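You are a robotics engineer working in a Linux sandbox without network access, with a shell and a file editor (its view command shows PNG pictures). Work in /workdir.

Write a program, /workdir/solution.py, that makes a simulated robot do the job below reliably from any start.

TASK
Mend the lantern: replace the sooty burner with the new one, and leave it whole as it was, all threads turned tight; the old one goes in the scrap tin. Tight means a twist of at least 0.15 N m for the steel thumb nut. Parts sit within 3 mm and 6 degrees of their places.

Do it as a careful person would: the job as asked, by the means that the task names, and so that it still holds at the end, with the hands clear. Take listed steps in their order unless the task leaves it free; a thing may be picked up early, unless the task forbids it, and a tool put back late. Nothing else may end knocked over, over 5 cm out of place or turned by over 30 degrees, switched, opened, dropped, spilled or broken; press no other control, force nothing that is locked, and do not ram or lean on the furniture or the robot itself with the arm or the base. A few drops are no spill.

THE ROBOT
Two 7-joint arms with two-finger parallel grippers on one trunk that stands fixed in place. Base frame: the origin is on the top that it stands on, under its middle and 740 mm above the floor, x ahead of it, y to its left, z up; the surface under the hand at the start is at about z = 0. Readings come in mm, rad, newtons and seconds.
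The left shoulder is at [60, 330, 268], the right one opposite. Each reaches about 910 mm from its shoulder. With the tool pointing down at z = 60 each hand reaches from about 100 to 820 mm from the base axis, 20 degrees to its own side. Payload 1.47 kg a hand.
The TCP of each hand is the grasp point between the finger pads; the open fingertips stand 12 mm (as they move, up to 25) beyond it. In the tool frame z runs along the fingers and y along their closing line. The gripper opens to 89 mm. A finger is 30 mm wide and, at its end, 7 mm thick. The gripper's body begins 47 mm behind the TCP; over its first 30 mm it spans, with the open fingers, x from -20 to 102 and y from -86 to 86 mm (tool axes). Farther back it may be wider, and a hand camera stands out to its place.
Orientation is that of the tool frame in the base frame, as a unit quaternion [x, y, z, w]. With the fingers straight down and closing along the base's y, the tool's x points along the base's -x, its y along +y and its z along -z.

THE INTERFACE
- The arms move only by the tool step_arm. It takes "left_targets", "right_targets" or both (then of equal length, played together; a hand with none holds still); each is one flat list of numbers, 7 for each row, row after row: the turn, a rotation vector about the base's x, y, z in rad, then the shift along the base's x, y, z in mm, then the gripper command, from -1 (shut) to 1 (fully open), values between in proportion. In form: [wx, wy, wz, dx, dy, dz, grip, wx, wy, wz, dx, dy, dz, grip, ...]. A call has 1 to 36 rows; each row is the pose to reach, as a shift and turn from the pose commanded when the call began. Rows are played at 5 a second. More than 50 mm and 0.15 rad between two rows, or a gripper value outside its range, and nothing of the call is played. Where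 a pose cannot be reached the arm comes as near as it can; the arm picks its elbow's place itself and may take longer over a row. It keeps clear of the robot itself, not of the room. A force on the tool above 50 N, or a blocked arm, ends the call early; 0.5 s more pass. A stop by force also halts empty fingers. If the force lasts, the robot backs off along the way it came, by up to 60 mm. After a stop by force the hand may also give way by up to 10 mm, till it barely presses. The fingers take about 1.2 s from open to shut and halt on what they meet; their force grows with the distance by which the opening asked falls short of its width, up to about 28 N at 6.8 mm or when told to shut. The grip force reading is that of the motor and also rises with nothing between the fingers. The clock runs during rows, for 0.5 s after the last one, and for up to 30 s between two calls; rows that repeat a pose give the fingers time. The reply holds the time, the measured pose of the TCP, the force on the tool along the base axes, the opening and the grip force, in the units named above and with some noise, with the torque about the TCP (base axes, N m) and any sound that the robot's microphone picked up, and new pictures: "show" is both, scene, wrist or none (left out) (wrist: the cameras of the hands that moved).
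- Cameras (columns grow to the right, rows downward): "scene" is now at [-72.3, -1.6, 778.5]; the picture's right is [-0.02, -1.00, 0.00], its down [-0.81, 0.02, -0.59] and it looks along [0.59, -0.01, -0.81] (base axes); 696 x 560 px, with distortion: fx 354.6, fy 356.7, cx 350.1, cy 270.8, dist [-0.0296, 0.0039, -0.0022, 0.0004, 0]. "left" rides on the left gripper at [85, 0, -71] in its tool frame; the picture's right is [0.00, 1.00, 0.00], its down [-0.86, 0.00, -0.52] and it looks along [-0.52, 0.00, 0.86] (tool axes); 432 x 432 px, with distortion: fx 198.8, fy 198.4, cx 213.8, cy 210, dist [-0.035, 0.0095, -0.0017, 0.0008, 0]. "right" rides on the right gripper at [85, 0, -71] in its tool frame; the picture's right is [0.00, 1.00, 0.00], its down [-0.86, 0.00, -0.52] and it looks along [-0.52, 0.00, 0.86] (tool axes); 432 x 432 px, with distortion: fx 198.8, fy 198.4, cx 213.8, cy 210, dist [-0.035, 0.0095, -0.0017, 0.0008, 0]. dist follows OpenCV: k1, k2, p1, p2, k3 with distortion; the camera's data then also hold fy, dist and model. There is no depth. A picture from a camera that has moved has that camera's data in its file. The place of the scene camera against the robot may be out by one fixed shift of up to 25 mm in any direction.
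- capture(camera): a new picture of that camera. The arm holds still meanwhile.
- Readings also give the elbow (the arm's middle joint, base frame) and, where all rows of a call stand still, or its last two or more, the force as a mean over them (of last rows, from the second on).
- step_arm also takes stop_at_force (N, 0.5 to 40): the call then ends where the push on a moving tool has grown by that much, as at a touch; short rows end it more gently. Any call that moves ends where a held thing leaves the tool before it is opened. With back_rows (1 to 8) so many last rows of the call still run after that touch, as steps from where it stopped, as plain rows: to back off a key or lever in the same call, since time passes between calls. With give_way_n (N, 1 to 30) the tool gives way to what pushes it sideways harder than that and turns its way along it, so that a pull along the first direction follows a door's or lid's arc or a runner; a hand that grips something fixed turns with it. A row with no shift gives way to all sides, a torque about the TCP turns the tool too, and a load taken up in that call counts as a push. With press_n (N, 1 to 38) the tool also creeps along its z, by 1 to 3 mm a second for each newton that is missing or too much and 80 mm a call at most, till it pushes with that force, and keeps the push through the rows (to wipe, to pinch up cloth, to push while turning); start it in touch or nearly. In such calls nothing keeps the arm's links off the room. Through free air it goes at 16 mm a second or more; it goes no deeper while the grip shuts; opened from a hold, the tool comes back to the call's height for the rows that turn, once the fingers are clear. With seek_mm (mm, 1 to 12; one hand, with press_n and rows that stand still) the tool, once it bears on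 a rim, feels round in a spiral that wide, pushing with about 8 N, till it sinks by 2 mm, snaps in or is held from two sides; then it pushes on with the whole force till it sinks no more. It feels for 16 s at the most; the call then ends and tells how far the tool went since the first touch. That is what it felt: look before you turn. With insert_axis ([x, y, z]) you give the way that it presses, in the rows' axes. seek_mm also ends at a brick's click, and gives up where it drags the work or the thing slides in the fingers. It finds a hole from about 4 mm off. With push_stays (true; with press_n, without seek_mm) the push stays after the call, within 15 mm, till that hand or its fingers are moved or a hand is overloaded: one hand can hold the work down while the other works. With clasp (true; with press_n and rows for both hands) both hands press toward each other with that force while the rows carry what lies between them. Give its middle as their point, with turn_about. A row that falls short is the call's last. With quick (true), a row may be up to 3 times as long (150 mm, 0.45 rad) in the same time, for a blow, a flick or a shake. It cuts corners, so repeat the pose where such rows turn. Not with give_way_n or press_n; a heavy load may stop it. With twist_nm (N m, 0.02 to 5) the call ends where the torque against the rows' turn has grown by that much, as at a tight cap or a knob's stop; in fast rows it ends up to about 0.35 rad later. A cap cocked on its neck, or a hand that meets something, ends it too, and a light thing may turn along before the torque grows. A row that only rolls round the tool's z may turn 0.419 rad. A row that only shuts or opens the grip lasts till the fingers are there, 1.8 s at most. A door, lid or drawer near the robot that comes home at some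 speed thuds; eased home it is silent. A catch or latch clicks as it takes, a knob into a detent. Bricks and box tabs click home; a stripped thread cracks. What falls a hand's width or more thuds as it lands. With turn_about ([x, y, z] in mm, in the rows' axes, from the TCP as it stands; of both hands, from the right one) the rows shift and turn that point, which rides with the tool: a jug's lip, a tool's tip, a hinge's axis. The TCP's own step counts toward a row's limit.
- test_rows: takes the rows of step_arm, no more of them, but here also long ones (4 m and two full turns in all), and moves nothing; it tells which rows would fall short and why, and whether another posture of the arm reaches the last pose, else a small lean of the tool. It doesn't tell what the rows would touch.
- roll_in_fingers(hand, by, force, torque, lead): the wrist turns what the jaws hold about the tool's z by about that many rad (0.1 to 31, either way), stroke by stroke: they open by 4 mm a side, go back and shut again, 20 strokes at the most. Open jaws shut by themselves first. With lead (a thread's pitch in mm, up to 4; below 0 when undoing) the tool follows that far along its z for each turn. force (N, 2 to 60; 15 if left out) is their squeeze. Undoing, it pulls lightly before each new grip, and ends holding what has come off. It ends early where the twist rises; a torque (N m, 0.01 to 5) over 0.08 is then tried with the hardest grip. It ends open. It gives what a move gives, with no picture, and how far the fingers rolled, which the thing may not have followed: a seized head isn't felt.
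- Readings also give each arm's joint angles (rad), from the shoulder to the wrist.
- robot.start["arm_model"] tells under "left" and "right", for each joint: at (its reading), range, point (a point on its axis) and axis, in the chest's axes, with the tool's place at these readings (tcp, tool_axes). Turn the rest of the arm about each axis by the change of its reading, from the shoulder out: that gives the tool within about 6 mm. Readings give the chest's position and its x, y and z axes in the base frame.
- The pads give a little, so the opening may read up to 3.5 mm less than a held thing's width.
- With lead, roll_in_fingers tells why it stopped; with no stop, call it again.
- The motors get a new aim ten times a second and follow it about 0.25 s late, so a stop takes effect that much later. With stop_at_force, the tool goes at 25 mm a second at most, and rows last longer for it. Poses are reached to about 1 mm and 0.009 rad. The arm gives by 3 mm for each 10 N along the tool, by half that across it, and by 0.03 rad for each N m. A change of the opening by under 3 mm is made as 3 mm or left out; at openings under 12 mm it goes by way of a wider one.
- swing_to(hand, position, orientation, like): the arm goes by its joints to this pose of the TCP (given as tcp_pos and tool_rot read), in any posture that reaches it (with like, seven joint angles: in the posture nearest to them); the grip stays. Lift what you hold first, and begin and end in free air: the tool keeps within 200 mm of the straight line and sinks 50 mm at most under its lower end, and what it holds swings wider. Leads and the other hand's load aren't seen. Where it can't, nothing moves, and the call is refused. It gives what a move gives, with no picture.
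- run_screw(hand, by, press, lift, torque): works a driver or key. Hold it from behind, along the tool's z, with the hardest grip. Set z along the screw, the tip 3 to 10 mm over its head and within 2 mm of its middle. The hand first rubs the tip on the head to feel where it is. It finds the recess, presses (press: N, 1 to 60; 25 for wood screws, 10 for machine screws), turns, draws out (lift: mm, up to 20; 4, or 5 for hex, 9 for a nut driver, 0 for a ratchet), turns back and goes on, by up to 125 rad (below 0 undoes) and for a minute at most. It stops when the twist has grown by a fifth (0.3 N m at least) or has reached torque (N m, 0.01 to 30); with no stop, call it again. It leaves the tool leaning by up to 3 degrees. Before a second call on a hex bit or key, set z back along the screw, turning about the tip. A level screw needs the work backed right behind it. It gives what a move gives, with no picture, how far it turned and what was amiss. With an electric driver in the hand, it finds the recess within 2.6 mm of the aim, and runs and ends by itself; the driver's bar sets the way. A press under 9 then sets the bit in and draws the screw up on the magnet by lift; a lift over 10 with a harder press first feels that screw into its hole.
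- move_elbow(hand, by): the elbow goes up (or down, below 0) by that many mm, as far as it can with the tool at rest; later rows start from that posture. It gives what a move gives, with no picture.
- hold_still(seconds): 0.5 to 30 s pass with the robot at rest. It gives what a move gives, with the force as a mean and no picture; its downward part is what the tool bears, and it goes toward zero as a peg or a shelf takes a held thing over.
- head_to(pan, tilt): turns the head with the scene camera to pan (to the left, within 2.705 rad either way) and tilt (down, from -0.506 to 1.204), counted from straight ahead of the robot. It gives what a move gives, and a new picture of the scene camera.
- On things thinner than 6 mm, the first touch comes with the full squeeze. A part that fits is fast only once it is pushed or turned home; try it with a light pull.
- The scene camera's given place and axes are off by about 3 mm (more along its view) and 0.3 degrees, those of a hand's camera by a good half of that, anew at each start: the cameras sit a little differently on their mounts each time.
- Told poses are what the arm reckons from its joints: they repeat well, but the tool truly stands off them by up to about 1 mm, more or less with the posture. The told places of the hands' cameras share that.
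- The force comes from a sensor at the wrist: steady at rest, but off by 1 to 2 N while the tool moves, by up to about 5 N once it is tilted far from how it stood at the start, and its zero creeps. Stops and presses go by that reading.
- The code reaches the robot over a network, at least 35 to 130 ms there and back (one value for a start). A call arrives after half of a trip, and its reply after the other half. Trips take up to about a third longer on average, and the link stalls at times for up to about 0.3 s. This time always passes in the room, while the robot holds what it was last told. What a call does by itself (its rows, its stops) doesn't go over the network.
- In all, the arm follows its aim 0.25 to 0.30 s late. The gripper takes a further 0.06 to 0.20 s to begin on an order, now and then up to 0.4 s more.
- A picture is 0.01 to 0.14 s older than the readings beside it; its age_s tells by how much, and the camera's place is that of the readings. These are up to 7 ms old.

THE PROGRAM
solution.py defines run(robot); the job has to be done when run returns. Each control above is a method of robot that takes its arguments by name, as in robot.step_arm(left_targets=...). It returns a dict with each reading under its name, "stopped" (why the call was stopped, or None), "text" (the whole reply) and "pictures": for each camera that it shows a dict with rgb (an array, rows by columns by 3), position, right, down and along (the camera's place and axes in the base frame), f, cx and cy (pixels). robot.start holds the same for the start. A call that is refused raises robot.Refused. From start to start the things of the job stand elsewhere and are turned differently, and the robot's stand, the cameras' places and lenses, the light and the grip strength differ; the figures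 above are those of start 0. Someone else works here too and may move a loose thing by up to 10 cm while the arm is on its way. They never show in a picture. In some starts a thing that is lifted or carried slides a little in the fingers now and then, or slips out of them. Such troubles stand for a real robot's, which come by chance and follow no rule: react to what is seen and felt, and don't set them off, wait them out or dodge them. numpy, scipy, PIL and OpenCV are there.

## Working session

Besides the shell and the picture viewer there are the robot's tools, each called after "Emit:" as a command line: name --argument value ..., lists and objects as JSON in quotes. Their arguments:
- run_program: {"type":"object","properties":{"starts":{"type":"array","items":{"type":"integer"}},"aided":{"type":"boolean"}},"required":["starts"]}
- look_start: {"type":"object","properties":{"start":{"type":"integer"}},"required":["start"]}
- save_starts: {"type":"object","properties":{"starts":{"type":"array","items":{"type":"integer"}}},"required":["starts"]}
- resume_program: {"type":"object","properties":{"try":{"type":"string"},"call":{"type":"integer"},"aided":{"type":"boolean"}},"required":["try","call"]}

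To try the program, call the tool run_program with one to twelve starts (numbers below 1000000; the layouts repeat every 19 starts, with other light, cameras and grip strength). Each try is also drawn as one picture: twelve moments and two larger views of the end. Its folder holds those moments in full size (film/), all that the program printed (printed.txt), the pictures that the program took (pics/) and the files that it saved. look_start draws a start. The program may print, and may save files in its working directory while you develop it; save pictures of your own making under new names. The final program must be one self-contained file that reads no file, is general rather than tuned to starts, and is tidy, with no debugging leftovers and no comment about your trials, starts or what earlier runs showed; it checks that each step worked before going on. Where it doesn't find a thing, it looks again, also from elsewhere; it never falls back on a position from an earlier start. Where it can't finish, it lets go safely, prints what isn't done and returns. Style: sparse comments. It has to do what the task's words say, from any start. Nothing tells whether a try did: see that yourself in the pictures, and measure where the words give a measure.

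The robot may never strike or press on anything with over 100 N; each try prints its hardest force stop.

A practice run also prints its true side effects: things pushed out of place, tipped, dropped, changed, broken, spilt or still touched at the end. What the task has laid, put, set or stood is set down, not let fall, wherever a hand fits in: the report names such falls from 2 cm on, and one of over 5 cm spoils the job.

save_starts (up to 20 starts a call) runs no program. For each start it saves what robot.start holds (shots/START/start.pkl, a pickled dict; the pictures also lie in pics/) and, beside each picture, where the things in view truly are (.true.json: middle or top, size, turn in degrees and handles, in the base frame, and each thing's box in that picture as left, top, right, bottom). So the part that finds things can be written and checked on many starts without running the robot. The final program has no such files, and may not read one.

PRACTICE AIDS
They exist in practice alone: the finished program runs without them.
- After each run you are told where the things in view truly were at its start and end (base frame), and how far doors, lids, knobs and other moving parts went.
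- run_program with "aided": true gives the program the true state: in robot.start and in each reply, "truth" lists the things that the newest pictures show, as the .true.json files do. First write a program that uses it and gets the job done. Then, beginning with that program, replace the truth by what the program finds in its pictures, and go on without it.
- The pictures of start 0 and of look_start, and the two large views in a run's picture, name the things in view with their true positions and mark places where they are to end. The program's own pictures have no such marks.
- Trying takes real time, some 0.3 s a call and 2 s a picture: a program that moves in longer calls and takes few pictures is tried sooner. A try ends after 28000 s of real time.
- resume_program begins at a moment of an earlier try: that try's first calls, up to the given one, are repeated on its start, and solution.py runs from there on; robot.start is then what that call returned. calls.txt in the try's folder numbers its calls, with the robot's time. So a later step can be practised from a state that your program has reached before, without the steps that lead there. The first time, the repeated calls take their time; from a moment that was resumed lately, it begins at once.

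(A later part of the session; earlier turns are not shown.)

```bash
cd /workdir; cat src/60_planner.py
```

```text
# ---------------------------------------------------------------- planning

STROKE = 90 * DEG
LIFT = 36                   # of a part over the table


@dataclass
class Way:
    """How a hand gets at a thing: it is empty at poses[0], holds it at poses[1], and is clear with it at poses[-1]."""
    side: str
    poses: np.ndarray
    joints: np.ndarray
    cost: float
    hold: Hold = None


class Planner:
    def __init__(self, arms, table):
        self.arms, self.table, self.worker = arms, table, None
        self.dead_ends = []         # (side, tool pose) to which no route was found
        self.taken = []             # points on the table at which a part could not be set down

    def clearance(self, side, joints, ends=finger_balls(WIDE), ignore=(), now=False):
        """For rows of joint angles, the room to spare beyond the safety margins.

        For a swing now, the other arm counts as it stands; for slow work later, it is taken to make way.
        """
        own = body(side, joints, ends)
        link = np.append(BALL_LINK, np.full(len(ends), 8))
        moving, is_end, is_arm = own[:, link > 1], link[link > 1] == 8, link[link > 1] < 7
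        centres, radii = moving[..., :3], moving[..., 3]
        things = [thing.balls_at(thing.place) for thing in self.table.things
                  if thing not in ignore and not (thing.lost and thing.place[2, 3] > 5)]
        other = body(OTHER[side], self.arms[OTHER[side]].joints)[0, :None if now else sum(BALL_LINK < 2)]
        wall_margin = max(48 - 5 * len(self.dead_ends), 25)
        over = np.maximum(centres[..., 2] - Room.CLUTTER_HEIGHT, 0)
        may_graze = is_end & (not now)
        spare = np.min([apart(moving, other) - 20,
                        apart(moving, TRUNK) - 8,
                        apart(moving, np.vstack([NO_BALLS, *things])) - np.where(may_graze, -3, 5),
                        Room.inside(centres, self.table.room.walls).min(-1, initial=1e3) - radii - wall_margin,
                        np.hypot(on_grid(self.table.room.free, centres), over) - radii - np.where(may_graze, -15, 12),
                        np.where(is_end, 1e3, 4 * (centres[..., 2] - radii - np.where(is_arm, 20, 3)))], 0)
        hand, root = own[:, link > 4, None], own[:, None, link < 3]
        folded = norm(hand[..., :3] - root[..., :3]) - hand[..., 3] - root[..., 3] - 12
        return np.minimum(spare.min(1), folded.min((1, 2)))

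    def follow(self, side, paths, opening=WIDE, ignore=(), loads=None):
        """The best Way along each path of tool poses, or None; `loads` must be clear at the paths' ends."""
        paths = np.array(paths)
        best = [None] * len(paths)
        for swivel in (0.0, 0.45, -0.45) if len(paths) else ():
            joints, valid = postures(side, paths, swivel)
            joints = joints.reshape(len(paths), -1, 7)
            usable = np.flatnonzero(valid.reshape(len(paths), -1).all(1) & (np.ptp(joints, axis=1).max(1) < 2.6))
            if not len(usable):
                continue
            spares = self.clearance(side, joints[usable].reshape(-1, 7), finger_balls(opening), ignore)
            for k, spare in zip(usable, spares.reshape(len(usable), -1).min(1)):
                slack = np.minimum(joints[k] - LOWEST, HIGHEST - joints[k]).min()
                crowding = max(260 - norm(paths[k, -1, :2, 3] - FOOT[OTHER[side]]), 0)
                cost = (max(40 - spare, 0) + 60 * max(0.35 - slack, 0) + 0.3 * crowding
                        + 30 * abs(swivel) + 2 * abs(joints[k, 0, 6]))
                cost += 150 * sum(side == tried and min(gap(T, end) for T in paths[k]) < 40
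                                  for tried, end in self.dead_ends)
                if spare < 0 or best[k] and best[k].cost < cost:
                    continue
                if loads is None or self.clearance(side, joints[k, -1], *loads[k])[0] > 0:
                    best[k] = Way(side, paths[k], joints[k], cost)
        return best

    def ways(self, side, thing, place, seated, hold):
        """For each grip that has one, the best Way to take the thing from that place or put it there."""
        base, paths, owners = self.table.lantern.place, [], []
        in_tin = int(gap(self.table.tin.place, place) < 50)
        for k, grip in enumerate(hold.grips):
            tool = place @ grip
            height, angle = tool[2, 3] - base[2, 3], wrap(2 * (yaw_of(tool) - yaw_of(base))) / 2
            if not seated:
                options = [[backed(tool, 48), tool, raised(tool, lift / 2), raised(tool, lift)]
                           for lift in (LIFT, LIFT + 32)[in_tin:]]
            elif thing.shape is NUT:
                high = raised(tool, 256 - height)
                options = [[spun(high, -STROKE / 2), tool, spun(tool, -STROKE), high]]
                options *= int(abs(angle - STROKE / 2) < 0.1)
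            elif not thing.yaws[0] * DEG <= abs(angle) + 1e-6 <= thing.yaws[1] * DEG:
                options = []
            elif thing.shape is GLOBE:
                lifted = raised(tool, 46)
                options = [[raised(tool, 56), tool, lifted, out]
                           for out in (pose(95 * base[:3, 1]) @ lifted, pose(-95 * base[:3, 1]) @ lifted,
                                       raised(tool, 140))]
            else:
                high = raised(tool, grip[2, 3] + 196 - height)
                options = [[high, tool, between(tool, high, 0.5), high]]
            paths += options
            owners += [k] * len(options)
        ignore = [thing, *self.table.assembly] if seated else [thing]
        ignore += [self.table.tin] * in_tin
        loads = [(thing.balls_at(inverse(hold.grips[k])), set(ignore) - {self.table.lantern}) for k in owners]
        found = {}
        for k, way in zip(owners, self.follow(side, paths, hold.opening, ignore, loads)):
            if way:
                way.cost += 0.4 * (way.poses[-1] - way.poses[1])[2, 3]
                way.hold = replace(hold, grips=[hold.grips[k]])
                found[k] = way if k not in found or way.cost < found[k].cost else found[k]
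        return found

    def effort(self, way):
        return 3 * abs(way.joints[0] - self.arms[way.side].joints).max() + 60 * (way.side != self.worker)

    def transfer(self, thing, start, seated, goals, into_seat):
        """The best (pick, put, goal) for moving a thing from start to one of the goals, earlier ones preferred."""
        picks = {side: self.ways(side, thing, start, seated, thing.hold) for side in HANDS}
        plans = []
        for rank, goal in enumerate(goals):
            if any(rank > found + 5 and cost < 220 or rank > found + 30 for found, cost, _ in plans):
                break
            for side, options in picks.items():
                takes = list(options.values())
                hold = replace(thing.hold, grips=[take.hold.grips[0] for take in takes])
                for k, put in self.ways(side, thing, goal, into_seat, hold).items():
                    swing = abs(put.joints[-1] - takes[k].joints[-1]).max()
                    plans.append((rank, takes[k].cost + put.cost + self.effort(takes[k]) + 4 * swing + 3 * rank,
                                  (takes[k], put, goal)))
        return min(plans, key=lambda plan: plan[1])[2] if plans else None

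    def stopover(self, thing, spots, goals, into_seat):
        """The best transfer to one of the spots, there to change the grip or the hand on the way to a goal."""
        options = []
        for spot in spots:
            first = len(options) < 8 and self.transfer(thing, thing.place, thing.seated, [spot], False)
            second = first and self.transfer(thing, spot, False, goals, into_seat)
            if second:
                options.append((sum(way.cost for way in first[:2] + second[:2]), first))
        return min(options, key=lambda option: option[0])[1] if options else None

    def rescue(self, thing):
        """The best (pick, put, goal) that brings an awkward thing to a free spot, if possible nearer to upright."""
        tilt, options = tilt_of(thing.place), []
        for side in HANDS:
            for pick, lean in product(self.ways(side, thing, thing.place, False, thing.waist_hold()).values(), LEANS):
                left = tilt_of(downward(0, 0, 0, 0, lean) @ inverse(pick.hold.grips[0]))
                askew = np.arcsin(abs(pick.hold.grips[0][2, 1]).clip(0, 1))
                if abs(tilt - left) < DEG or askew < 0.2 and tilt - left > (75 if thing.round else 85) * DEG:
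                    strain = 3 * left - tilt_of(pick.poses[1]) + abs(lean) / 2 + np.sin(2 * askew) / 2
                    options.append((strain / DEG + 0.5 * (pick.cost + self.effort(pick)), pick, lean))
        for _, pick, lean in sorted(options, key=lambda option: option[0]):
            grip, plans = pick.hold.grips[0], []
            corners = [(x, 0, fingertip(pick.hold.width)) for x in (-15, 15)]
            points = self.spots(thing, (thing.place + self.table.lantern.place)[:3, 3] / 2, [pick.side], 150)
            for point, yaw in product(points[norm(points - thing.place[:2, 3]) > 50][:6], np.arange(8) * np.pi / 4):
                goal = downward(0, 0, 0, yaw, lean) @ inverse(grip)
                goal = thing.grounded(pose((*(point - goal[:2, 3]), 0)) @ goal)
                goal = raised(goal, max(-apply(goal @ grip, corners)[:, 2].min(), 0))
                plans += [(put.cost + 4 * abs(put.joints[-1] - pick.joints[-1]).sum(), (pick, put, goal))
                          for put in self.ways(pick.side, thing, goal, False, pick.hold).values()]
            if plans:
                return min(plans, key=lambda plan: plan[0])[1]
        return None

    def sweep(self, thing):
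        """The best Way for the shut fingers to push a thing that no grip gets at into the open, or None."""
        bulk, paths, gains = thing.balls_at(thing.place), [], []
        for out, length in product(np.c_[circle(24), np.zeros(24)], (50, 100)):
            room = np.minimum(*self.room_at(bulk[0, :2] + np.linspace(0, length, 8)[:, None] * out[:2], thing))
            behind = ((bulk[:, :3] - bulk[0, :3]) @ out - bulk[:, 3]).min()
            for side, lean in product((-1, 1), LEANS[[1, 3, 5]]) if room.min() > room[0] - 3 else ():
                start = low_tool(bulk[0, :3] + (behind - 11) * out, np.arctan2(out[1], out[0]) + side * np.pi / 2,
                                 lean, SHUT)[0]
                end = pose((length + 6) * out) @ start
                paths.append([backed(start, 48), start, end, backed(end, 48)])
                gains.append(room[-1])
        ways = [(0.3 * (way.cost + self.effort(way)) - gain, replace(way, hold=Hold([], SHUT, SHUT)))
                for side in HANDS for gain, way in zip(gains, self.follow(side, paths, SHUT, [thing])) if way]
        return min(ways, key=lambda option: option[0])[1] if ways else None

    def room_at(self, points, thing):
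        """How far points on the table are from all that stands on it but the thing, and from its edge."""
        spare = np.minimum(on_grid(self.table.room.free, points), norm(points) - 110)
        for point, radius in [*product(FOOT.values(), [110]), *product(self.taken, [40])]:
            spare = np.minimum(spare, norm(points - point) - radius)
        for other in self.table.things:
            if other is not thing and not other.seated:
                bulk = other.balls_at(other.place)
                spare = np.minimum(spare, (cdist(points, bulk[:, :2]) - bulk[:, 3]).min(1))
        return spare, on_grid(self.table.room.margin, points)

    def spots(self, thing, near, sides=HANDS, elbow_room=85):
        """Free points on the table for a thing, the handiest first."""
        points = GRID[::7, ::7].reshape(-1, 2)
        spare, edge = np.array(self.room_at(points, thing)) - (norm(thing.bulk[:, :2]) + thing.bulk[:, 3]).max()
        strain = np.array([np.maximum(abs(norm(points - FOOT[side]) - 460) - 160, 0) for side in sides]).min(0)
        cost = (norm(points - near[:2]) + 4 * np.maximum(elbow_room - spare, 0) + 2 * np.maximum(170 - edge, 0)
                + 3 * strain)
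        free = (spare > 25) & (edge > 50) & (strain < 90)
        return points[free][np.argsort(cost[free])]

    def route(self, side, goal):
        """Postures to pass on the way to the goal, or None."""
        arm = self.arms[side]
        start, others = arm.joints, (arm.ends, [arm.load], True)
        both = np.array([start, goal])
        needed = min(self.clearance(side, both, *others).min() - 2, 8)
        floor = min(np.subtract(*body(side, both, arm.ends)[:, sum(BALL_LINK < 7):, 2:].T).min() - 12, 45)

        def clear(a, b):
            line = np.linspace(a, b, 3 + int((abs(b - a) * (25, 25, 15, 20, 10, 10, 5)).max()))
            hand = body(side, line, arm.ends)[:, sum(BALL_LINK < 7):]
            return (hand[..., 2] - hand[..., 3]).min() > floor and self.clearance(side, line, *others).min() > needed

        if clear(start, goal):
            return [goal]
        tools = [tool_at(side, joints) for joints in np.linspace(start, goal, 5)]
        low, nodes = max(tools[0][2, 3], tools[-1][2, 3]), [start, goal]
        for tool, joints in product(tools, both):
            out = tool[:2, 3] - FOOT[side]
            lattice = [downward(*(FOOT[side] + out * reach / norm(out)), height, np.arctan2(out[1], out[0]))
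                       for reach in (norm(out), 190, 240, 400, 560) for height in (low, low + 50, low + 130, 400, 480)]
            options, valid = postures(side, lattice, joints[2])
            options[:, 6] = joints[6]
            nodes += list(options[valid & (self.clearance(side, options, *others) > needed)])
        scaled = np.array(nodes) * (1, 1.5, 0.5, 1.5, 0.3, 0.3, 0.3)
        lengths = cdist(scaled, scaled) + 0.15
        for end, k in product((0, 1), range(len(nodes))):
            lengths[end, k] = lengths[k, end] = lengths[end, k] * clear(nodes[end], nodes[k])
        for _ in range(600):
            onward, chain = dijkstra(lengths, indices=1, return_predecessors=True)[1], [0]
            while onward[chain[-1]] >= 0:
                chain.append(onward[chain[-1]])
            blocked = [(a, b) for a, b in zip(chain[1:], chain[2:-1]) if not clear(nodes[a], nodes[b])]
            if len(chain) == 1:
                break
            if not blocked:
                return [nodes[k] for k in chain[1:]]
            lengths[blocked[0]] = lengths[blocked[0][::-1]] = 0
        return None

    def rests(self, side, busy):
        """Postures in which the arm is clear of the room and of the busy balls, the best first."""
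        joints, valid = postures(side, [downward(*(FOOT[side] + reach * out), 390, np.arctan2(out[1], out[0]))
                                        for reach in (240, 320, 440) for out in circle(24)])
        room = apart(body(side, joints)[:, sum(BALL_LINK < 2):], busy).min(1)
        spare = self.clearance(side, joints, now=True)
        change = abs(joints - self.arms[side].joints).max(1)
        score = (np.minimum(room, 150) + 3 * np.minimum(room, 40) + 3 * np.minimum(spare, 25)
                 - 30 * (joints[:, 0] + 0.4) ** 2 - 40 * (change > 0.1))
        usable = valid & (spare > 0) & (room > 10)
        return joints[usable][np.argsort(-score[usable])]

    def viewpoints(self, point, height):
        """Ways to poses from which a hand's camera sees the point, the handiest first."""
        ways = []
        for side, back in product(HANDS, (20, 100)):
            tools = [[downward(*(point[:2] - back * out), height, np.arctan2(out[1], out[0]))] for out in circle(12)]
            ways += [(way.cost + self.effort(way) + back / 5, way) for way in self.follow(side, tools) if way]
        return [way for _, way in sorted(ways, key=lambda option: option[0])]

    def awkwardness(self, place):
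        """How hard it is for the better arm to get at all parts of a lantern that stands there, and that arm."""
        here, costs = self.table.lantern.place, []
        self.table.set_lantern(place)
        for side in HANDS:
            worst = 0.0
            for part in self.table.seated:
                if worst < np.inf:
                    ways = self.ways(side, part, part.place, True, part.hold).values()
                    worst = max(worst, min([way.cost - 0.4 * (way.poses[-1] - way.poses[1])[2, 3] for way in ways],
                                           default=np.inf))
            costs.append((worst, side))
        self.table.set_lantern(here)
        return min(costs)

    def haul(self, goal):
        """The best Way to carry the whole lantern in a straight line to the goal, or None."""
        start, hold, whole = self.table.lantern.place, self.table.lantern.hold, self.table.assembly
        line = np.linspace(start[:2, 3], goal[:2, 3], 12)
        fixed = np.min([on_grid(self.table.room.free, line), norm(line) - 60, norm(line - (45, 0)) - 30,
                        norm(line - (-80, 0)) - 30, *[norm(line - foot) - 65 for foot in FOOT.values()]], 0)
        low = np.vstack([thing.balls_at(thing.place) for thing in self.table.things if thing not in whole])
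        loose = (cdist(line, low[:, :2]) - low[:, 3]).min(1)
        if fixed.min() < min(fixed[[0, -1]].min() - 2, 85) or loose[-1] < 72:
            return None
        lift = 14 if loose.min() > min(loose[[0, -1]].min() - 2, 82) else 58
        paths = [[backed(start @ grip, 62), start @ grip,
                  *[raised(between(start, goal, share), lift) @ grip for share in (0, 0.5, 1)],
                  goal @ grip, backed(goal @ grip, 62)] for grip in hold.grips]
        ways = [way for side in HANDS for way in self.follow(side, paths, hold.opening, whole) if way]
        for way in ways:
            way.cost += lift + 0.6 * (np.pi - tilt_of(way.poses[1])) / DEG
            way.hold = hold
        return min(ways, key=lambda way: way.cost + self.effort(way), default=None)

    def workplace(self):
        """Where the lantern is best worked on, if not where it stands."""
        here = self.table.lantern.place
        best, best_cost = None, self.awkwardness(here)[0]
        if best_cost < 42:
            return None
        found = 0
        for point in self.spots(self.table.lantern, here[:3, 3])[:60]:
            goal = standing(*point, here[2, 3], yaw_of(here))
            cost = self.awkwardness(goal)[0]
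            way = cost < best_cost and self.haul(goal)
            if way:
                found += 1
                cost += 0.3 * way.cost + 0.03 * gap(here, goal)
                best, best_cost = (goal, cost) if cost < best_cost else (best, best_cost)
            if found > 7:
                break
        return best
```

```bash
cd /workdir; cat src/70_handling.py
```

```text
# ---------------------------------------------------------------- handling

LEAD = 0.25                 # a nut's travel in one stroke
NUT_OPENING = 28.5
TIGHT, TIGHT_ENOUGH = 0.21, 0.175
MISSES = np.array(list(product(np.arange(-4, 4.1, 0.25), repeat=2)))


class Handler:
    def __init__(self, robot, table):
        self.arms = {side: Arm(robot, side) for side in HANDS}
        self.table = table
        self.eyes, self.planner = Eyes(robot, self.arms, table), Planner(self.arms, table)
        self.close_in = None        # while a hand is among the things: its arm, its opening and the poses of its way

    # -- getting about

    def travel(self, arm, goal):
        route = self.planner.route(arm.side, goal)
        for via in route or ():
            count = int(np.ceil((abs(via - arm.joints) / (0.9, 1, 1, 1.2, 2, 2, 9)).max()))
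            if not all(arm.swing(joints) for joints in np.linspace(arm.joints, via, count + 1)[1:]):
                return False
        return route is not None

    def park(self, arm, busy):
        return any(abs(joints - arm.joints).max() < 0.1 or self.travel(arm, joints)
                   for joints in self.planner.rests(arm.side, busy)[:3])

    def clear_the_view(self):
        points = [(500, 0, 0), *[thing.place[:3, 3] for thing in self.table.things]]
        sight_lines = balls(*[(point, (-70, 0, 780), 40) for point in points]) - (0, 0, 0, 130)
        for arm in self.arms.values():
            self.park(arm, sight_lines)

    def go(self, way, end=0, later=()):
        """Bring the hand to one end of its way, with the other arm clear of it."""
        arm, other = self.arms[way.side], self.arms[OTHER[way.side]]
        sweep = np.linspace(arm.joints, way.joints[end], 6)
        for joints in ([*sweep, *later], sweep, sweep[3:], []):
            busy = body(way.side, np.vstack([way.joints, *joints])).reshape(-1, 4)
            if not len(joints):
                self.park(arm, other.balls)
            if (self.park(other, busy) or apart(other.balls, busy).min() > 5) and self.travel(arm, way.joints[end]):
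                arm.glide(way.poses[end])
                return arm
        self.planner.dead_ends.append((way.side, way.poses[end]))
        raise Trouble(f"there is no free way for the {way.side} arm")

    def back_off(self):
        """Leave the things by the way that the hand came, with its load if it has one."""
        if self.close_in:
            (arm, opening, poses), self.close_in = self.close_in, None
            if not arm.load:
                arm.set_opening(opening)
            first, *others = poses[2:] if arm.load else poses[:1]
            rise = max((first - arm.aim)[2, 3], 0)
            clear = raised(arm.aim, rise) if arm.load else backed(arm.aim, -rise / arm.aim[2, 2])
            if gap(clear, arm.aim) > 25:
                arm.glide(between(arm.aim, clear, 20 / gap(clear, arm.aim)), 4 if arm.load else 7)
            for goal in (clear, *[T for T in others if T[2, 3] > clear[2, 3] - 2]):
                arm.glide(goal, 15, rest=1)

    # -- looking

    def look(self, arm, thing):
        view = self.eyes.hand_view(arm)
        if arm.load:
            self.eyes.check_grip(arm, view)
        if thing and thing.seated:
            self.eyes.confirm(self.table.lantern, [view])
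        if thing:
            self.eyes.confirm(thing, [view])
        return view

    def views_of(self, point, height, sides=HANDS):
        """Yield (arm, view) of a point from one side after another."""
        yaws = []
        for way in self.planner.viewpoints(point, height):
            yaw = yaw_of(way.poses[0])
            if way.side in sides and all(abs(wrap(yaw - used)) > 1.4 for used in yaws):
                yaws.append(yaw)
                arm = self.go(way)
                if not arm.load:
                    arm.set_opening(WIDE)
                yield arm, self.eyes.hand_view(arm)

    def views_around(self, point, height, count=3, sides=HANDS):
        return [view for _, view in islice(self.views_of(point, height, sides), count)]

    def likely_points(self, thing):
        last = thing.place[:2, 3]
        yield last
        self.clear_the_view()
        yield from self.eyes.patches(thing, self.eyes.head_views(), (150, 0), 1000)
        yield from (point for point in last + 280 * circle(6) if on_grid(self.table.room.margin, point) > 0)

    def is_back_in_seat(self, part):
        lantern = self.table.lantern
        *aside, above = (part.place - lantern.place @ part.seat)[:3, 3]
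        if norm(aside) > 60 or above < -5:
            return False
        views = self.views_around((lantern.place @ part.seat)[:2, 3], 262)
        self.eyes.confirm(lantern, views)
        return self.eyes.find_seated(part, views)

    def locate(self, thing):
        if thing.toppled and self.is_back_in_seat(thing):
            return
        tried = []
        for point in self.likely_points(thing):
            views = []
            for _, view in islice(self.views_of(point, 290), 3):
                views.append(view)
                if self.eyes.find(thing, views, point):
                    return
            for patch in self.eyes.patches(thing, views, point, 450)[:2] if views and thing.rests else ():
                if all(norm(patch - other) > 30 for other in tried):
                    tried.append(patch)
                    thing.place = standing(*patch, 0, yaw_of(thing.place))
                    close = self.views_around(patch, thing.bulk[:, 2:].sum(1).max() + 45, 4)
                    if self.eyes.find_fallen(thing, close or views):
                        return
        raise Trouble(f"the {thing.name} is not to be found")

    def calibrate(self, arm):
        views = self.views_around(self.table.lantern.place[:2, 3], 262, 3, [arm.side])
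        if views:
            self.eyes.confirm(self.table.lantern, views)
            self.eyes.calibrate_hand(views)
        arm.calibrated = True

    # -- taking and putting

    def reach(self, thing, way, later=()):
        """Bring the open fingers round the thing, as it is seen on arriving. Returns the arm and its way's poses."""
        expected = thing.place
        arm = self.go(way, 0, later)
        arm.set_opening(way.hold.opening)
        self.look(arm, thing)
        if self.table.home is None:
            self.table.home = self.table.lantern.place
        poses = thing.place @ inverse(expected) @ way.poses
        self.close_in = arm, way.hold.opening, poses
        arm.glide(poses[0])
        arm.ease(backed(poses[0], -gap(poses[0], poses[1])))
        return arm, poses

    @staticmethod
    def pinch(arm, thing, hold):
        arm.set_opening(SHUT)
        if abs(arm.width - hold.width) > hold.doubt:
            if thing.rests and not thing.fast:
                thing.drop()
            thing.lost = not thing.seated
            raise Trouble(f"the fingers did not close on the {thing.name}")

    def take(self, thing, way, later):
        arm, _ = self.reach(thing, way, later)
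        if thing.seated and thing.shape is NUT:
            # A nut that has merely fallen onto its thread locks when it is turned back.
            if not thing.fast:
                self.screw_on(arm, thing)
            self.unscrew(arm, thing)
        self.lift(arm, thing, way.hold)

    def lift(self, arm, thing, hold):
        self.pinch(arm, thing, hold)
        arm.load, arm.hold, arm.grip = thing, hold, inverse(thing.place) @ arm.tool
        thing.seated = thing.fast = False
        arm.ease(raised(arm.aim, max(thing.depth + 4, 8)), 2)
        self.back_off()

    def put(self, way, goal, holder):
        """Set the load down on the table, or into the holder: the lantern or the tin."""
        expected = holder.place if holder else np.eye(4)
        arm = self.go(way, -1)
        thing = arm.load
        self.look(arm, holder)
        shift = holder.place @ inverse(expected) if holder else np.eye(4)
        goal, poses = shift @ goal, shift @ way.poses
        self.close_in = arm, way.hold.opening, poses
        for above in poses[:1:-1]:
            if above[2, 3] - poses[1][2, 3] > LIFT + 5:
                arm.glide(above @ inverse(poses[1]) @ goal @ arm.grip, 15)
        if holder is self.table.lantern:
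            goal = raised(goal, THREAD * (thing.shape is NUT))
            self.insert(arm, inverse(holder.place) @ goal)
        else:
            self.lower(arm, goal)
        thing.place = standing(*thing.place[:2, 3], goal[2, 3], yaw_of(thing.place))
        arm.load, thing.seated = None, holder is self.table.lantern
        if thing.seated and thing.shape is NUT:
            self.screw_on(arm, thing)
        thing.fast, thing.lost = thing.seated, thing.toppled
        self.back_off()
        if thing.lost:
            self.locate(thing)
        else:
            self.look(arm, thing)

    def lower(self, arm, goal):
        if not arm.glide(raised(goal @ arm.grip, 8), 5, stop_at_force=4) and gap(arm.load.place, goal) > 14:
            self.planner.taken.append(goal[:2, 3])
            raise Trouble(f"the {arm.load.name} met something")
        if arm.glide(raised(goal @ arm.grip, -8), 1.5, stop_at_force=2):
            raise Trouble(f"the {arm.load.name} found nothing to stand on")

    def sweep(self, thing):
        way = not thing.seated and self.planner.sweep(thing)
        if not way:
            raise Trouble(f"neither hand can get at the {thing.name}")
        arm, poses = self.reach(thing, way)
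        thing.drop()
        thing.place = poses[2] @ inverse(poses[1]) @ thing.place
        arm.ease(poses[2])
        self.back_off()
        self.locate(thing)

    def let_go(self, arm):
        """Lower the load onto whatever is under it."""
        thing, above = arm.load, arm.aim
        arm.glide(raised(above, -above[2, 3]), 5, stop_at_force=2)
        arm.load = None
        thing.drop()
        arm.set_opening(arm.hold.opening)
        arm.glide(raised(above, 20), 7)

    def insert(self, arm, seat):
        """Lower the load into its seat. Where it meets the rim, lift it and try the next likeliest point."""
        thing, lantern = arm.load, self.table.lantern
        chance = (1 + (norm(MISSES) / 1.4) ** 2) ** -2
        fits = 1 / (1 + (cdist(MISSES, MISSES) / thing.play) ** 4)
        arm.ease(raised(lantern.place @ seat @ arm.grip, thing.depth + 5))
        for _ in range(20):
            self.look(arm, lantern)
            goal = lantern.place @ seat
            tool = pose((*MISSES[np.argmax(fits @ chance)], 0)) @ goal @ arm.grip
            arm.glide(raised(tool, thing.depth + 3.5), 2)
            if arm.glide(raised(tool, -5), thing.play, stop_at_force=2 if thing.shape is NUT else 3):
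                break
            *miss, height = (thing.place - goal)[:3, 3]
            if height < 2.6:
                return
            chance *= 1 - 0.97 / (1 + (norm(MISSES - miss) / thing.play) ** 6)
            arm.glide(raised(arm.aim, max(thing.depth - height, 0) + 3.5), 2, rest=1)
        raise Trouble(f"the {thing.name} does not go into its seat")

    def haul(self, goal):
        """Carry the whole lantern by its cap, just clear of the table."""
        lantern, way = self.table.lantern, self.planner.haul(goal)
        if not way:
            raise Trouble("there is no free way for the lantern")
        arm, poses = self.reach(lantern, way)
        self.pinch(arm, lantern, way.hold)
        grip = inverse(lantern.place) @ arm.tool
        try:
            arm.glide(poses[2], 3)
            arm.glide(poses[-3], 12, 0.06, rest=1)
        finally:
            self.table.set_lantern(standing(*(arm.tool @ inverse(grip))[:2, 3], 0, yaw_of(arm.tool @ inverse(grip))))
            lantern.lost = True
            if arm.width > way.hold.width - 5:
                arm.glide(raised(lantern.place @ grip, 12), 5)
                arm.glide(raised(lantern.place @ grip, -3), 1.5, stop_at_force=6)
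        self.back_off()
        self.look(arm, lantern)

    # -- the thumb nuts

    def stroke_ends(self, arm):
        """The tool's poses at the ends of the quarter turn that the hood leaves room for, the clockwise one last."""
        middle = spun(arm.aim, -wrap(2 * (yaw_of(arm.aim) - yaw_of(self.table.lantern.place))) / 2)
        return [downward(*middle[:2, 3], 0, yaw_of(middle) + half) for half in (STROKE / 2, -STROKE / 2)]

    def regrip(self, arm, nut, tool):
        rows = [(T, NUT_OPENING) for T in (arm.aim, *arm.line(tool, turn=0.4))]
        arm.play([*rows, (tool, SHUT)])
        self.pinch(arm, nut, nut.hold)

    def unscrew(self, arm, nut):
        """Turn the nut until a light pull lifts it off its stud."""
        end, start = self.stroke_ends(arm)
        for stroke in range(40):
            height = nut.place[2, 3] + 30
            self.regrip(arm, nut, raised(start, height))
            if not arm.glide(raised(end, height + 0.75), turn=0.4 if stroke else 0.06, twist_nm=0.1) and not stroke:
                self.wrench(arm, nut, raised(start, height), 1)
            nut.fast, rise = False, min(nut.place[2, 3] - nut.seat[2, 3] + LEAD, THREAD)
            nut.place = raised(nut.place, nut.seat[2, 3] + rise - nut.place[2, 3])
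            if stroke == 19:
                # Seen as it will be seen when it goes back on, the nut shows where to aim for the stud.
                self.look(arm, nut)
                nut.seat[:2, 3] = (inverse(self.table.lantern.place) @ nut.place)[:2, 3]
            if rise == THREAD and arm.glide(raised(arm.aim, 7), 1, stop_at_force=2):
                nut.place = standing(*(arm.tool[:3, 3] - 30.3 * UP), yaw_of(nut.place))
                return
        raise Trouble(f"the {nut.name} does not come off")

    def screw_on(self, arm, nut):
        start, end = self.stroke_ends(arm)
        for stroke in range(40):
            height = nut.place[2, 3] + 30
            rise = nut.place[2, 3] - nut.seat[2, 3]
            self.regrip(arm, nut, raised(start, height))
            free = arm.glide(raised(end, height - 0.75), turn=0.4 if rise > 0.6 else 0.06, twist_nm=0.08)
            nut.place = raised(nut.place, -min(LEAD, rise))
            if not free and self.wrench(arm, nut, raised(start, height), -1) > TIGHT_ENOUGH:
                nut.fast = rise < 2
                break
        if not nut.fast:
            self.unscrew(arm, nut)
            self.lift(arm, nut, nut.hold)
            raise Trouble(f"the {nut.name} did not come tight on the hood")
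        nut.place = raised(nut.place, nut.seat[2, 3] - nut.place[2, 3])

    def fasten(self, nut):
        """Screw on a nut that is on its stud already."""
        ways = [way for side in HANDS for way in self.planner.ways(side, nut, nut.place, True, nut.hold).values()]
        if not ways:
            raise Trouble(f"neither hand can get at the {nut.name}")
        arm, _ = self.reach(nut, min(ways, key=lambda way: way.cost + self.planner.effort(way)))
        self.screw_on(arm, nut)
        self.back_off()

    def wrench(self, arm, nut, start, sense):
        """Turn the nut hard by its flats, pressing the lantern down so that it stays.

        Returns the twist that was reached at least twice.
        """
        widths = {}
        for angle in (30 * DEG, 15 * DEG, 0):
            self.regrip(arm, nut, spun(start, sense * angle))
            widths[angle] = arm.width
        arm.set_opening(NUT_OPENING)
        unloaded, twists, press = arm.rest(), [0.0], 0.0
        self.regrip(arm, nut, raised(spun(start, sense * min(widths, key=widths.get)), 0.5))
        arm.glide(raised(arm.aim, -1))
        for step in range(8):
            sink = min(0.6 * (int(press < 4) - int(press > 7)), arm.aim[2, 3] - start[2, 3] + 3.2)
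            arm.glide(raised(spun(arm.aim, sense * 3 * DEG), -sink))
            press, twist = arm.strain - unloaded
            twists.append(-sense * twist)
            if sorted(twists)[-2] > TIGHT if sense < 0 else step > 2 and max(twists[-2:]) < 0.06:
                break
        return sorted(twists)[-2]
```

```bash
cd /workdir; cat src/80_job.py; cat dev/dbg.py dev/mk.py dev/ed.py
```

```text
# ---------------------------------------------------------------- the job

class Job:
    RETRIES = 6

    def __init__(self, robot):
        self.robot, self.table = robot, Table()
        self.handler = Handler(robot, self.table)
        self.arms, self.eyes, self.planner = self.handler.arms, self.handler.eyes, self.handler.planner
        self.start_balls = np.vstack([arm.balls for arm in self.arms.values()])
        self.start_views = [self.eyes.start_view(arm) for arm in self.arms.values()]
        self.head_views = []

    def steps(self):
        table = self.table
        return [("find the lantern, the new burner and the scrap tin", self.survey),
                ("bring the lantern within easy reach", self.bring_near),
                *[(f"take off the {part.name}", partial(self.take_off, part))
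                  for part in (*table.nuts, table.hood, table.globe)],
                ("put the sooty burner in the scrap tin", self.scrap),
                *[(f"fit the {part.name}", partial(self.fit, part))
                  for part in (table.new, table.globe, table.hood, *table.nuts)],
                ("stand the lantern where it stood", self.put_back),
                ("move the hands clear", self.handler.clear_the_view)]

    def map_table(self):
        """Place the things that are still unknown by their colours, and map the room around them."""
        table, views = self.table, self.head_views + self.start_views
        table.room = None
        for thing in (table.lantern, table.new, table.tin):
            if thing.place is None or thing.lost:
                for point in self.eyes.patches(thing, views, (150, 0), 800)[:1]:
                    self.eyes.settle(thing, standing(*point))
                    thing.lost = True
        screens = [thing.wrapped(25) for thing in table.things]
        table.room = Room([view.behind(screens) for view in views], self.start_balls)

    def survey(self):
        table = self.table
        if not self.head_views:
            self.head_views += self.eyes.head_views()
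            self.map_table()
        self.handler.clear_the_view()
        self.head_views += self.eyes.head_views((-1.0, 0.0, 1.0))
        self.map_table()
        for thing in (table.lantern, table.new, table.tin):
            if thing.place is None:
                self.eyes.settle(thing, standing(300, 0))
                thing.lost = True
            if thing.lost:
                self.handler.locate(thing)
        self.eyes.calibrate_head(self.head_views)
        self.map_table()

    def bring_near(self):
        goal = self.planner.workplace()
        if goal is not None:
            self.handler.haul(goal)
        cost, self.planner.worker = self.planner.awkwardness(self.table.lantern.place)
        if cost == np.inf:
            raise Trouble("neither hand can work on the lantern where it stands")

    def is_home(self):
        place, home = self.table.lantern.place, self.table.home
        return gap(place, home) < 25 and norm(turn_between(place, home)) < 15 * DEG

    def put_back(self):
        if not self.is_home():
            self.handler.haul(self.table.home)
        if not self.is_home():
            raise Trouble("the lantern did not arrive")

    def spots(self, part, sides=HANDS):
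        return [standing(*point, 0, yaw_of(part.place) + turn)
                for point in self.planner.spots(part, self.table.lantern.place[:3, 3], sides)[:30]
                for turn in (0, np.pi / 2)]

    def detour(self, part, goals, into_seat):
        """A move after which the part is easier to bring to one of the goals, or None."""
        plan = not part.toppled and self.planner.stopover(part, self.spots(part), goals, into_seat)
        return plan or not part.seated and self.planner.rescue(part)

    def move(self, part, goals, holder=None):
        """Bring the part to one of the goals, by way of the table where one grip won't do."""
        into_seat = holder is self.table.lantern
        for _ in range(10):
            direct = not part.toppled and self.planner.transfer(part, part.place, part.seated, goals(), into_seat)
            plan = direct or self.detour(part, goals(), into_seat)
            if not plan:
                self.handler.sweep(part)
                continue
            pick, put, goal = plan
            if (part.seated or direct and into_seat) and not self.arms[pick.side].calibrated:
                self.handler.calibrate(self.arms[pick.side])
                continue
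            self.handler.take(part, pick, put.joints)
            self.handler.put(put, goal, holder if direct else None)
            if direct:
                return
        raise Trouble(f"neither hand can move the {part.name}")

    def take_off(self, part):
        if part.seated:
            self.move(part, lambda: self.spots(part, [self.planner.worker]))

    def scrap(self):
        old, tin = self.table.old, self.table.tin
        if old.seated or (abs(apply(inverse(tin.place) @ old.place, old.bulk[0, :3])[:2]) > (38, 28)).any():
            self.move(old, lambda: [tin.place @ standing(0, 0, 4, turn) @ standing(0, 5)
                                    for turn in np.arange(0, 360, 45) * DEG], tin)

    def fit(self, part):
        lantern = self.table.lantern
        turns = np.arange(0, 360, 45) * DEG if part.shape is NUT else (0,)
        if part.seated and not part.fast and part.shape is NUT:
            self.handler.fasten(part)
        elif part.seated and not part.fast:
            self.take_off(part)
            part.lost = True
            self.handler.locate(part)
        if not part.fast:
            self.move(part, lambda: [spun(lantern.place @ part.seat, turn) for turn in turns], lantern)

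    def set_down(self):
        self.handler.back_off()
        for arm in self.arms.values():
            for spot in self.spots(arm.load, [arm.side]) if arm.load else ():
                ways = self.planner.ways(arm.side, arm.load, spot, False, replace(arm.hold, grips=[arm.grip]))
                if ways:
                    self.handler.put(ways[0], spot, None)
                    break
        self.let_go()

    def let_go(self):
        for arm in self.arms.values():
            if arm.load:
                self.handler.let_go(arm)

    def recover(self):
        """Get the hand clear, find what is lost and set down what is held."""
        self.handler.back_off()
        for step in (self.find_lost, self.set_down, self.find_lost):
            step()

    def find_lost(self):
        for thing in self.table.things:
            if thing.lost:
                self.handler.locate(thing)

    def succeeds(self, name, *steps):
        try:
            for step in steps:
                step()
        except (Trouble, self.robot.Refused) as trouble:
            print(f"While trying to {name}: {trouble}")
            return False
        return True

    def attempt(self, name, step):
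        return self.succeeds(name, step) or any(self.succeeds(name, self.recover, step) for _ in range(self.RETRIES))

    def work(self):
        steps = self.steps()
        while steps and self.attempt(*steps[0]):
            del steps[0]
        if steps:
            for step in (self.set_down, self.let_go, self.handler.clear_the_view):
                self.succeeds("let go safely", step)
            print("Not done:", "; ".join(name for name, _ in steps))
        else:
            print("The lantern is mended.")


def run(robot):
    Job(robot).work()


# ======================= DEV ONLY =======================
import builtins, pickle, time, traceback, os
_log=open('log.txt','w'); _S={'n':0,'t':0,'truth':None,'shots':[],'job':None,'fits':[]}
def log(*a): builtins.print(*a,file=_log,flush=True)
def print(*a): builtins.print(f"[{_S['n']}]",*a); log('PRINT',*a)
def fmt(T): return 'None' if T is None else f'({T[0,3]:.1f} {T[1,3]:.1f} {T[2,3]:.1f} y{yaw_of(T)/DEG:.1f} t{tilt_of(T)/DEG:.1f})'
_KEY={'lantern':'base','scrap tin':'lan scrap'}
def _true(thing,place=None):
    place=thing.place if place is None else place
    c=[t for t in _S['truth'] or [] if _KEY.get(thing.name,thing.name.replace('first ','').replace('second ','')) in t['name']]
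    if not c: return ''
    t=min(c,key=lambda t:norm(np.array(t.get('centre') or t['top'])[:2]-place[:2,3])); y=t['yaw']*DEG; p=np.array(t.get('centre') or t['top'])
    if 'burner' in t['name']: p[:2]+=6*np.array([-np.sin(y),np.cos(y)])
    z=t.get('foot_top_z',[0])[0]
    return f"err({place[0,3]-p[0]:.1f} {place[1,3]-p[1]:.1f} {place[2,3]-z:.1f} y{0 if thing.round else wrap(yaw_of(place)-y)/DEG:.0f}) truetilt {t.get('tilt')}"
class _Robot:
    def __init__(s,r): s.r=r; s.start=r.start; s.Refused=r.Refused
    def __getattr__(s,name):
        def f(**kw):
            _S['n']+=1
            h=kw.get('hand') or ('left' if 'left_targets' in kw else 'right' if 'right_targets' in kw else _S.get('h')); _S['h']=h
            a={k:(len(v)//7 if k.endswith('targets') else np.round(v,2).tolist() if not isinstance(v,str) else v) for k,v in kw.items() if k not in('orientation','hand')}
            try: r=getattr(s.r,name)(**kw)
            except s.Refused as e: log(_S['n'],name,a,'REFUSED',e); raise
            if r.get('pictures'): _S['truth']=r.get('truth'); _S['pic']=r['pictures']
            if name in('capture','head_to'):
                log(_S['n'],name,a)
                if name=='head_to': _S['shots'].append(dict(n=_S['n'],pic=r['pictures']['scene'],truth=r.get('truth'),state=_state(),side='scene'))
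                return r
            R=Rotation.from_quat(r[h+'_tool_rot']).as_matrix(); _S['t']=r['t']
            log(_S['n'],r['t'],name[:5],h[0],' '.join(f'{k[-7:]}={v}' for k,v in a.items()),'->',r[h+'_tcp_pos'],f"y{np.degrees(np.arctan2(R[1,0],R[0,0])):.1f}",'F',r[h+'_contact_force'],'T',r[h+'_torque'][2],'w',r[h+'_gripper_width'],r[h+'_joint angles'] if name=='swing_to' else '',(r['stopped'] or '')[:90])
            for ln in r['text'].split('\n'):
                if ln and not ln.startswith(('left_','right_','chest','head pan','t:','stopped')) and 'joints allow' not in ln and 'so far' not in ln: log('   >>',ln[:300])
            return r
        return f
def _state():
    j=_S['job']
    if not hasattr(j,'arms'): return None
    T=j.table; th=[T.lantern,T.tin,*T.parts]
    return pickle.dumps(dict(things={t.name:{k:v for k,v in vars(t).items() if k in('place','seated','lost','fast','toppled','seat')} for t in th},
        arms={h:dict({k:v for k,v in vars(a).items() if k not in('robot','load','mount','reply','hold')},mount=vars(a.mount),load=a.load and a.load.name,reply={k:v for k,v in a.reply.items() if k not in('pictures','truth')}) for h,a in j.arms.items()},
        worker=j.planner.worker,home=j.table.home,head_shift=j.eyes.head_shift))
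def _restore(j,blob,room=None):
    d=pickle.loads(blob); T=j.table; th={t.name:t for t in [T.lantern,T.tin,*T.parts]}
    for n,v in d['things'].items(): vars(th[n]).update(v)
    for h,v in d['arms'].items():
        a=j.arms[h]; vars(a.mount).update(v.pop('mount')); v['load']=th.get(v['load']); vars(a).update(v)
    j.planner.worker,j.table.home,j.eyes.head_shift=d['worker'],d['home'],d['head_shift']
    if room: T.room=Room.__new__(Room); vars(T.room).update(room)
_refine=refine
def refine(*a,**k):
    T,q=_refine(*a,**k); _S['fits'].append((T,q,a[1])); return T,q
def _spy(cls,name,after):
    f=getattr(cls,name)
    def g(self,*a,**k):
        n=len(_S['fits']); r=None
        try: r=f(self,*a,**k); return r
        finally: after(self,a,r,_S['fits'][n:])
    setattr(cls,name,g)
def _q(fits): return ' '.join(f'q{q:.2f}{np.round((inverse(S)@T)[:3,3],1).tolist()}' for T,q,S in fits)
_spy(Eyes,'hand_view',lambda s,a,r,f:len(a)==1 and _S['shots'].append(dict(n=_S['n'],pic=_S['pic'][a[0].side],truth=_S['truth'],state=_state(),side=a[0].side)))
_spy(Eyes,'confirm',lambda s,a,r,f:log('  CONFIRM',a[0].name,'seated'*a[0].seated,fmt(a[0].place),_q(f),_true(a[0])))
_spy(Eyes,'find',lambda s,a,r,f:log('  FIND',a[0].name,r,fmt(a[0].place),_q(f),_true(a[0])))
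_spy(Eyes,'find_fallen',lambda s,a,r,f:log('  FALLEN',a[0].name,r,fmt(a[0].place),len(a[1]),[round(float(x[1]),2) for x in f],_true(a[0])))
_spy(Eyes,'find_seated',lambda s,a,r,f:log('  INSEAT',a[0].name,r,fmt(a[0].place),_q(f),_true(a[0])))
_spy(Planner,'rescue',lambda s,a,r,f:log('  RESCUE',a[0].name,fmt(a[0].place),r and (r[0].side,fmt(r[0].poses[1]),fmt(r[1].poses[1]),fmt(r[2]),np.round(r[1].joints[1],2).tolist())))
_spy(Eyes,'check_grip',lambda s,a,r,f:log('  GRIP',a[0].load.name,fmt(a[0].load.place),_q(f),_true(a[0].load)))
_spy(Eyes,'calibrate_hand',lambda s,a,r,f:log('  CAL',len(a[0]),np.round(a[0][0].mount.error[:3],2),np.round(a[0][0].mount.error[3:]/DEG,2),_q(f),_true(s.table.lantern)))
_spy(Eyes,'calibrate_head',lambda s,a,r,f:log('  HEAD',np.round(s.head_shift)))
_spy(Handler,'wrench',lambda s,a,r,f:log('  WRENCH',a[1].name,a[3],r))
def _mark(self,name,step,f=Job.attempt):
    log('STEP',name,'call',_S['n'],'t',_S['t'],'cpu',round(time.process_time()))
    _S.setdefault('states',{})[_S['n']]=(name,_state())
    return f(self,name,step)
Job.attempt=_mark
def run(robot):
    job=_S['job']=Job.__new__(Job)
    try:
        r=_Robot(robot)
        if RESUME:
            d=pickle.loads(RESUME); r.start=dict(robot.start,pictures={h:dict(d['pics'][h],rgb=np.zeros((432,432,3),np.uint8)) for h in HANDS})
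            job.__init__(r); _restore(job,d['state'],d['room']); _S['n']=d['n']; steps=job.steps(); job.steps=lambda:steps[[n for n,_ in steps].index(d['name']):]
        else: job.__init__(r)
        globals().get('probe',Job.work)(job)
    except Exception: print(traceback.format_exc())
    finally:
        log('END t',_S['t'],'cpu',round(time.process_time()))
        pickle.dump(dict(shots=_S['shots'],states=_S.get('states'),room=job.table.room and vars(job.table.room),start=r.start),open('rec.pkl','wb'))
# python dev/mk.py [final] | [run call] [probe.py]
import sys,glob,pickle,zlib,base64
a=sys.argv[1:]; s=''.join(open(f).read() for f in sorted(glob.glob('/workdir/src/*.py')))
if a[:1]!=['final']:
    extra=open(a.pop()).read() if a and a[-1].endswith('.py') else ''
    s+=open('/workdir/dev/dbg.py').read()
    if a:
        r=pickle.load(open(f'/workdir/runs/{a[0]}/rec.pkl','rb')); name,st=r['states'][int(a[1])]
        d=dict(name=name,state=st,room=r['room'],n=int(a[1]),pics={h:{k:v for k,v in r['start']['pictures'][h].items() if k!='rgb'} for h in('left','right')})
        s+=f"import zlib,base64\nRESUME=zlib.decompress(base64.b64decode({base64.b64encode(zlib.compress(pickle.dumps(d)))!r}))\n"
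    else: s+="RESUME=None\n"
    s+=extra
open('/workdir/solution.py','w').write(s); compile(s,'s','exec'); print(len(s))
def sub(f,a,b):
    import glob
    f=glob.glob(f'/workdir/src/{f}*')[0]; s=open(f).read(); assert s.count(a)==1,(f,a,s.count(a)); open(f,'w').write(s.replace(a,b))
def span(f,a,b,new):
    import glob
    f=glob.glob(f'/workdir/src/{f}*')[0]; s=open(f).read(); i=s.index(a); j=s.index(b,i) if b else len(s); open(f,'w').write(s[:i]+new+s[j:])
```

```bash
cd /workdir; python dev/mk.py; cat dev/u5.py; cat dev/fake.py; ls runs | tail -5
```

```text
98972
from rec import *
from rec import _restore
rng=np.random.default_rng(int(sys.argv[2]))
for run in sorted(glob.glob('/workdir/runs/027*'))[:11]:
    R=Rec(run.split('/')[-1]); P=R.job.planner
    for rep in range(4):
        key={'n':('take off the hood','fit the first thumb nut'),'b':('fit the new burner',)*2,'h':('take off the globe',)*2}[sys.argv[1]][rep%2]
        st=[s for n,s in R.d['states'].values() if n==key]
        if not st: continue
        _restore(R.job,st[0],R.d['room']); th={'n':R.T.nuts[0],'b':R.T.new,'h':R.T.hood}[sys.argv[1]]
        tilt,spin=th.rests[rng.choice([1,1,1,2] if th.shape is NUT else [1,2])]
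        while 1:
            d=66+th.radius+(0 if rep==0 else rng.exponential(110 if th.shape is NUT else 60)); a=rng.uniform(0,7); p=R.T.lantern.place[:2,3]+d*np.array([np.cos(a),np.sin(a)])
            B=np.vstack([o.balls_at(o.place) for o in R.T.things if o is not th and o not in R.T.assembly])
            if on_grid(R.T.room.free,p)>th.radius-8 and on_grid(R.T.room.margin,p)>15 and apart(np.array([[*p,12,th.radius]]),B)[0]>0 and min(norm(p-f) for f in [*FOOT.values(),(0,0)])>90: break
        R.eyes.settle(th,th.grounded(standing(*p,0,rng.uniform(0,7))@pose(turn=(tilt*DEG,0,0))@standing(0,0,0,spin*DEG)@pose(-th.bulk[0,:3])))
        t=time.time(); out=[]
        for k in range(6):
            r=P.rescue(th)
            if not r:
                w=P.sweep(th)
                if not w: out.append('NONE'); break
                out.append('sw'); th.place=w.poses[2]@inverse(w.poses[1])@th.place; continue
            out.append(f"{r[0].side[0]}{180-tilt_of(r[0].poses[1])/DEG:.0f}>{180-tilt_of(r[1].poses[1])/DEG:.0f}:t{tilt_of(r[2])/DEG:.0f}")
            if tilt_of(r[2])<65*DEG: break
            R.eyes.settle(th,r[2])
        print(run[-3:],tilt,p.round(),'d',round(d),'edge',round(float(on_grid(R.T.room.margin,p))),'free',round(float(on_grid(R.T.room.free,p))),*out,round(time.time()-t),flush=True)
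# kinematic stand-in to shake out code errors: vision is stubbed with the truth
from lib import *
class Fake:
    class Refused(Exception): pass
    def __init__(s,i):
        s.d=load(f'0{23 if i<10 else 24}_start{i}'); s.start=s.d['start']; s.r=dict(s.start,stopped=None); s.n=0; s.t=0; s.tw=0
        s.T={h:pose(s.start[h+'_tcp_pos'],Rotation.from_quat(s.start[h+'_tool_rot']).as_rotvec()) for h in HANDS}
    def set(s,h,T,q=None,stopped=None):
        s.n+=1; s.T[h]=T; s.r=dict(s.r,stopped=stopped); s.r[h+'_tcp_pos']=T[:3,3]; s.r[h+'_tool_rot']=Rotation.from_matrix(T[:3,:3]).as_quat()
        if q is None:
            q,ok=postures(h,T,s.r[h+'_joint angles'][2]); q=q[0]
            if not ok[0]: print('UNREACH',fmt(T))
        s.r[h+'_joint angles']=q; return s.r
    def head_to(s,pan,tilt): return s.d['head'][int(np.argmin(abs(np.array([1.1,2.2,-1.1,-2.2,0])-pan)))]
    def capture(s,camera): s.pics=getattr(s,'pics',0)+1; return s.start
    def swing_to(s,hand,position,orientation,like): s.t+=2; return s.set(hand,pose(position,Rotation.from_quat(orientation).as_rotvec()),like)
    def hold_still(s,seconds):
        s.t+=.7
        for h in HANDS: s.r[h+'_torque']=[0,0,0]
        return s.r
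    def step_arm(s,stop_at_force=None,twist_nm=None,**kw):
        (k,rows),=kw.items(); h=k.split('_')[0]; R=np.reshape(rows,(-1,7)); d=np.diff(np.vstack([np.zeros(7),R]),axis=0); s.t+=.6+.2*len(R)
        assert norm(d[:,3:6]).max()<=50 and norm(d[:,:3]).max()<=0.419 and len(R)<=36
        T=pose(turn=R[-1,:3])@s.T[h]; T[:3,3]=s.T[h][:3,3]+R[-1,3:6]; w=(R[-1,6]+1)/2*89; a=s.job.arms[h]; st=None
        if w<1: w=s.way.hold.width
        s.r=dict(s.r); s.r[h+'_gripper_width']=w; s.r[h+'_torque']=[0,0,.25]
        if stop_at_force in(2,3,6) and R[-1,5]<0: T=raised(T,5); st='touch'
        if twist_nm==0.08 and s.cur.place[2,3]<156.1: st='twist'
        return s.set(h,T,None,st)
def sim(i):
    t=time.time(); R=Fake(i); tr={t['name']:t for r in R.d['head']+[R.start] for t in r['truth']}; s={'truth':list(tr.values())}
    TR={'lantern':truth(s,'base'),'new burner':truth(s,'new'),'scrap tin':standing(*tr['lan scrap']['top'][:2],0,tr['lan scrap']['yaw']*DEG)}
    def find(self,thing,views,near): self.settle(thing,TR.pop(thing.name,thing.place)); return True
    Eyes.find=find; Eyes.confirm=Eyes.check_grip=lambda *a:None; Eyes.calibrate_hand=lambda *a:None
    def reach(self,thing,way,*a): R.cur=thing; R.way=way; print(thing.name[:3]+':'+way.side[0],end=' '); return _reach(self,thing,way,*a)
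    Handler.reach=reach
    print(i,end=' '); R.job=Job(R); R.job.work(); print('    calls',R.n,'pics',R.pics,'t',round(R.t),'cpu',round(time.time()-t),R.job.eyes.head_shift.round(),flush=True)
_reach=Handler.reach
if __name__=='__main__':
    for i in map(int,sys.argv[1:]): sim(i)
028_start206
028_start207
028_start208
028_start209
028_start211
```

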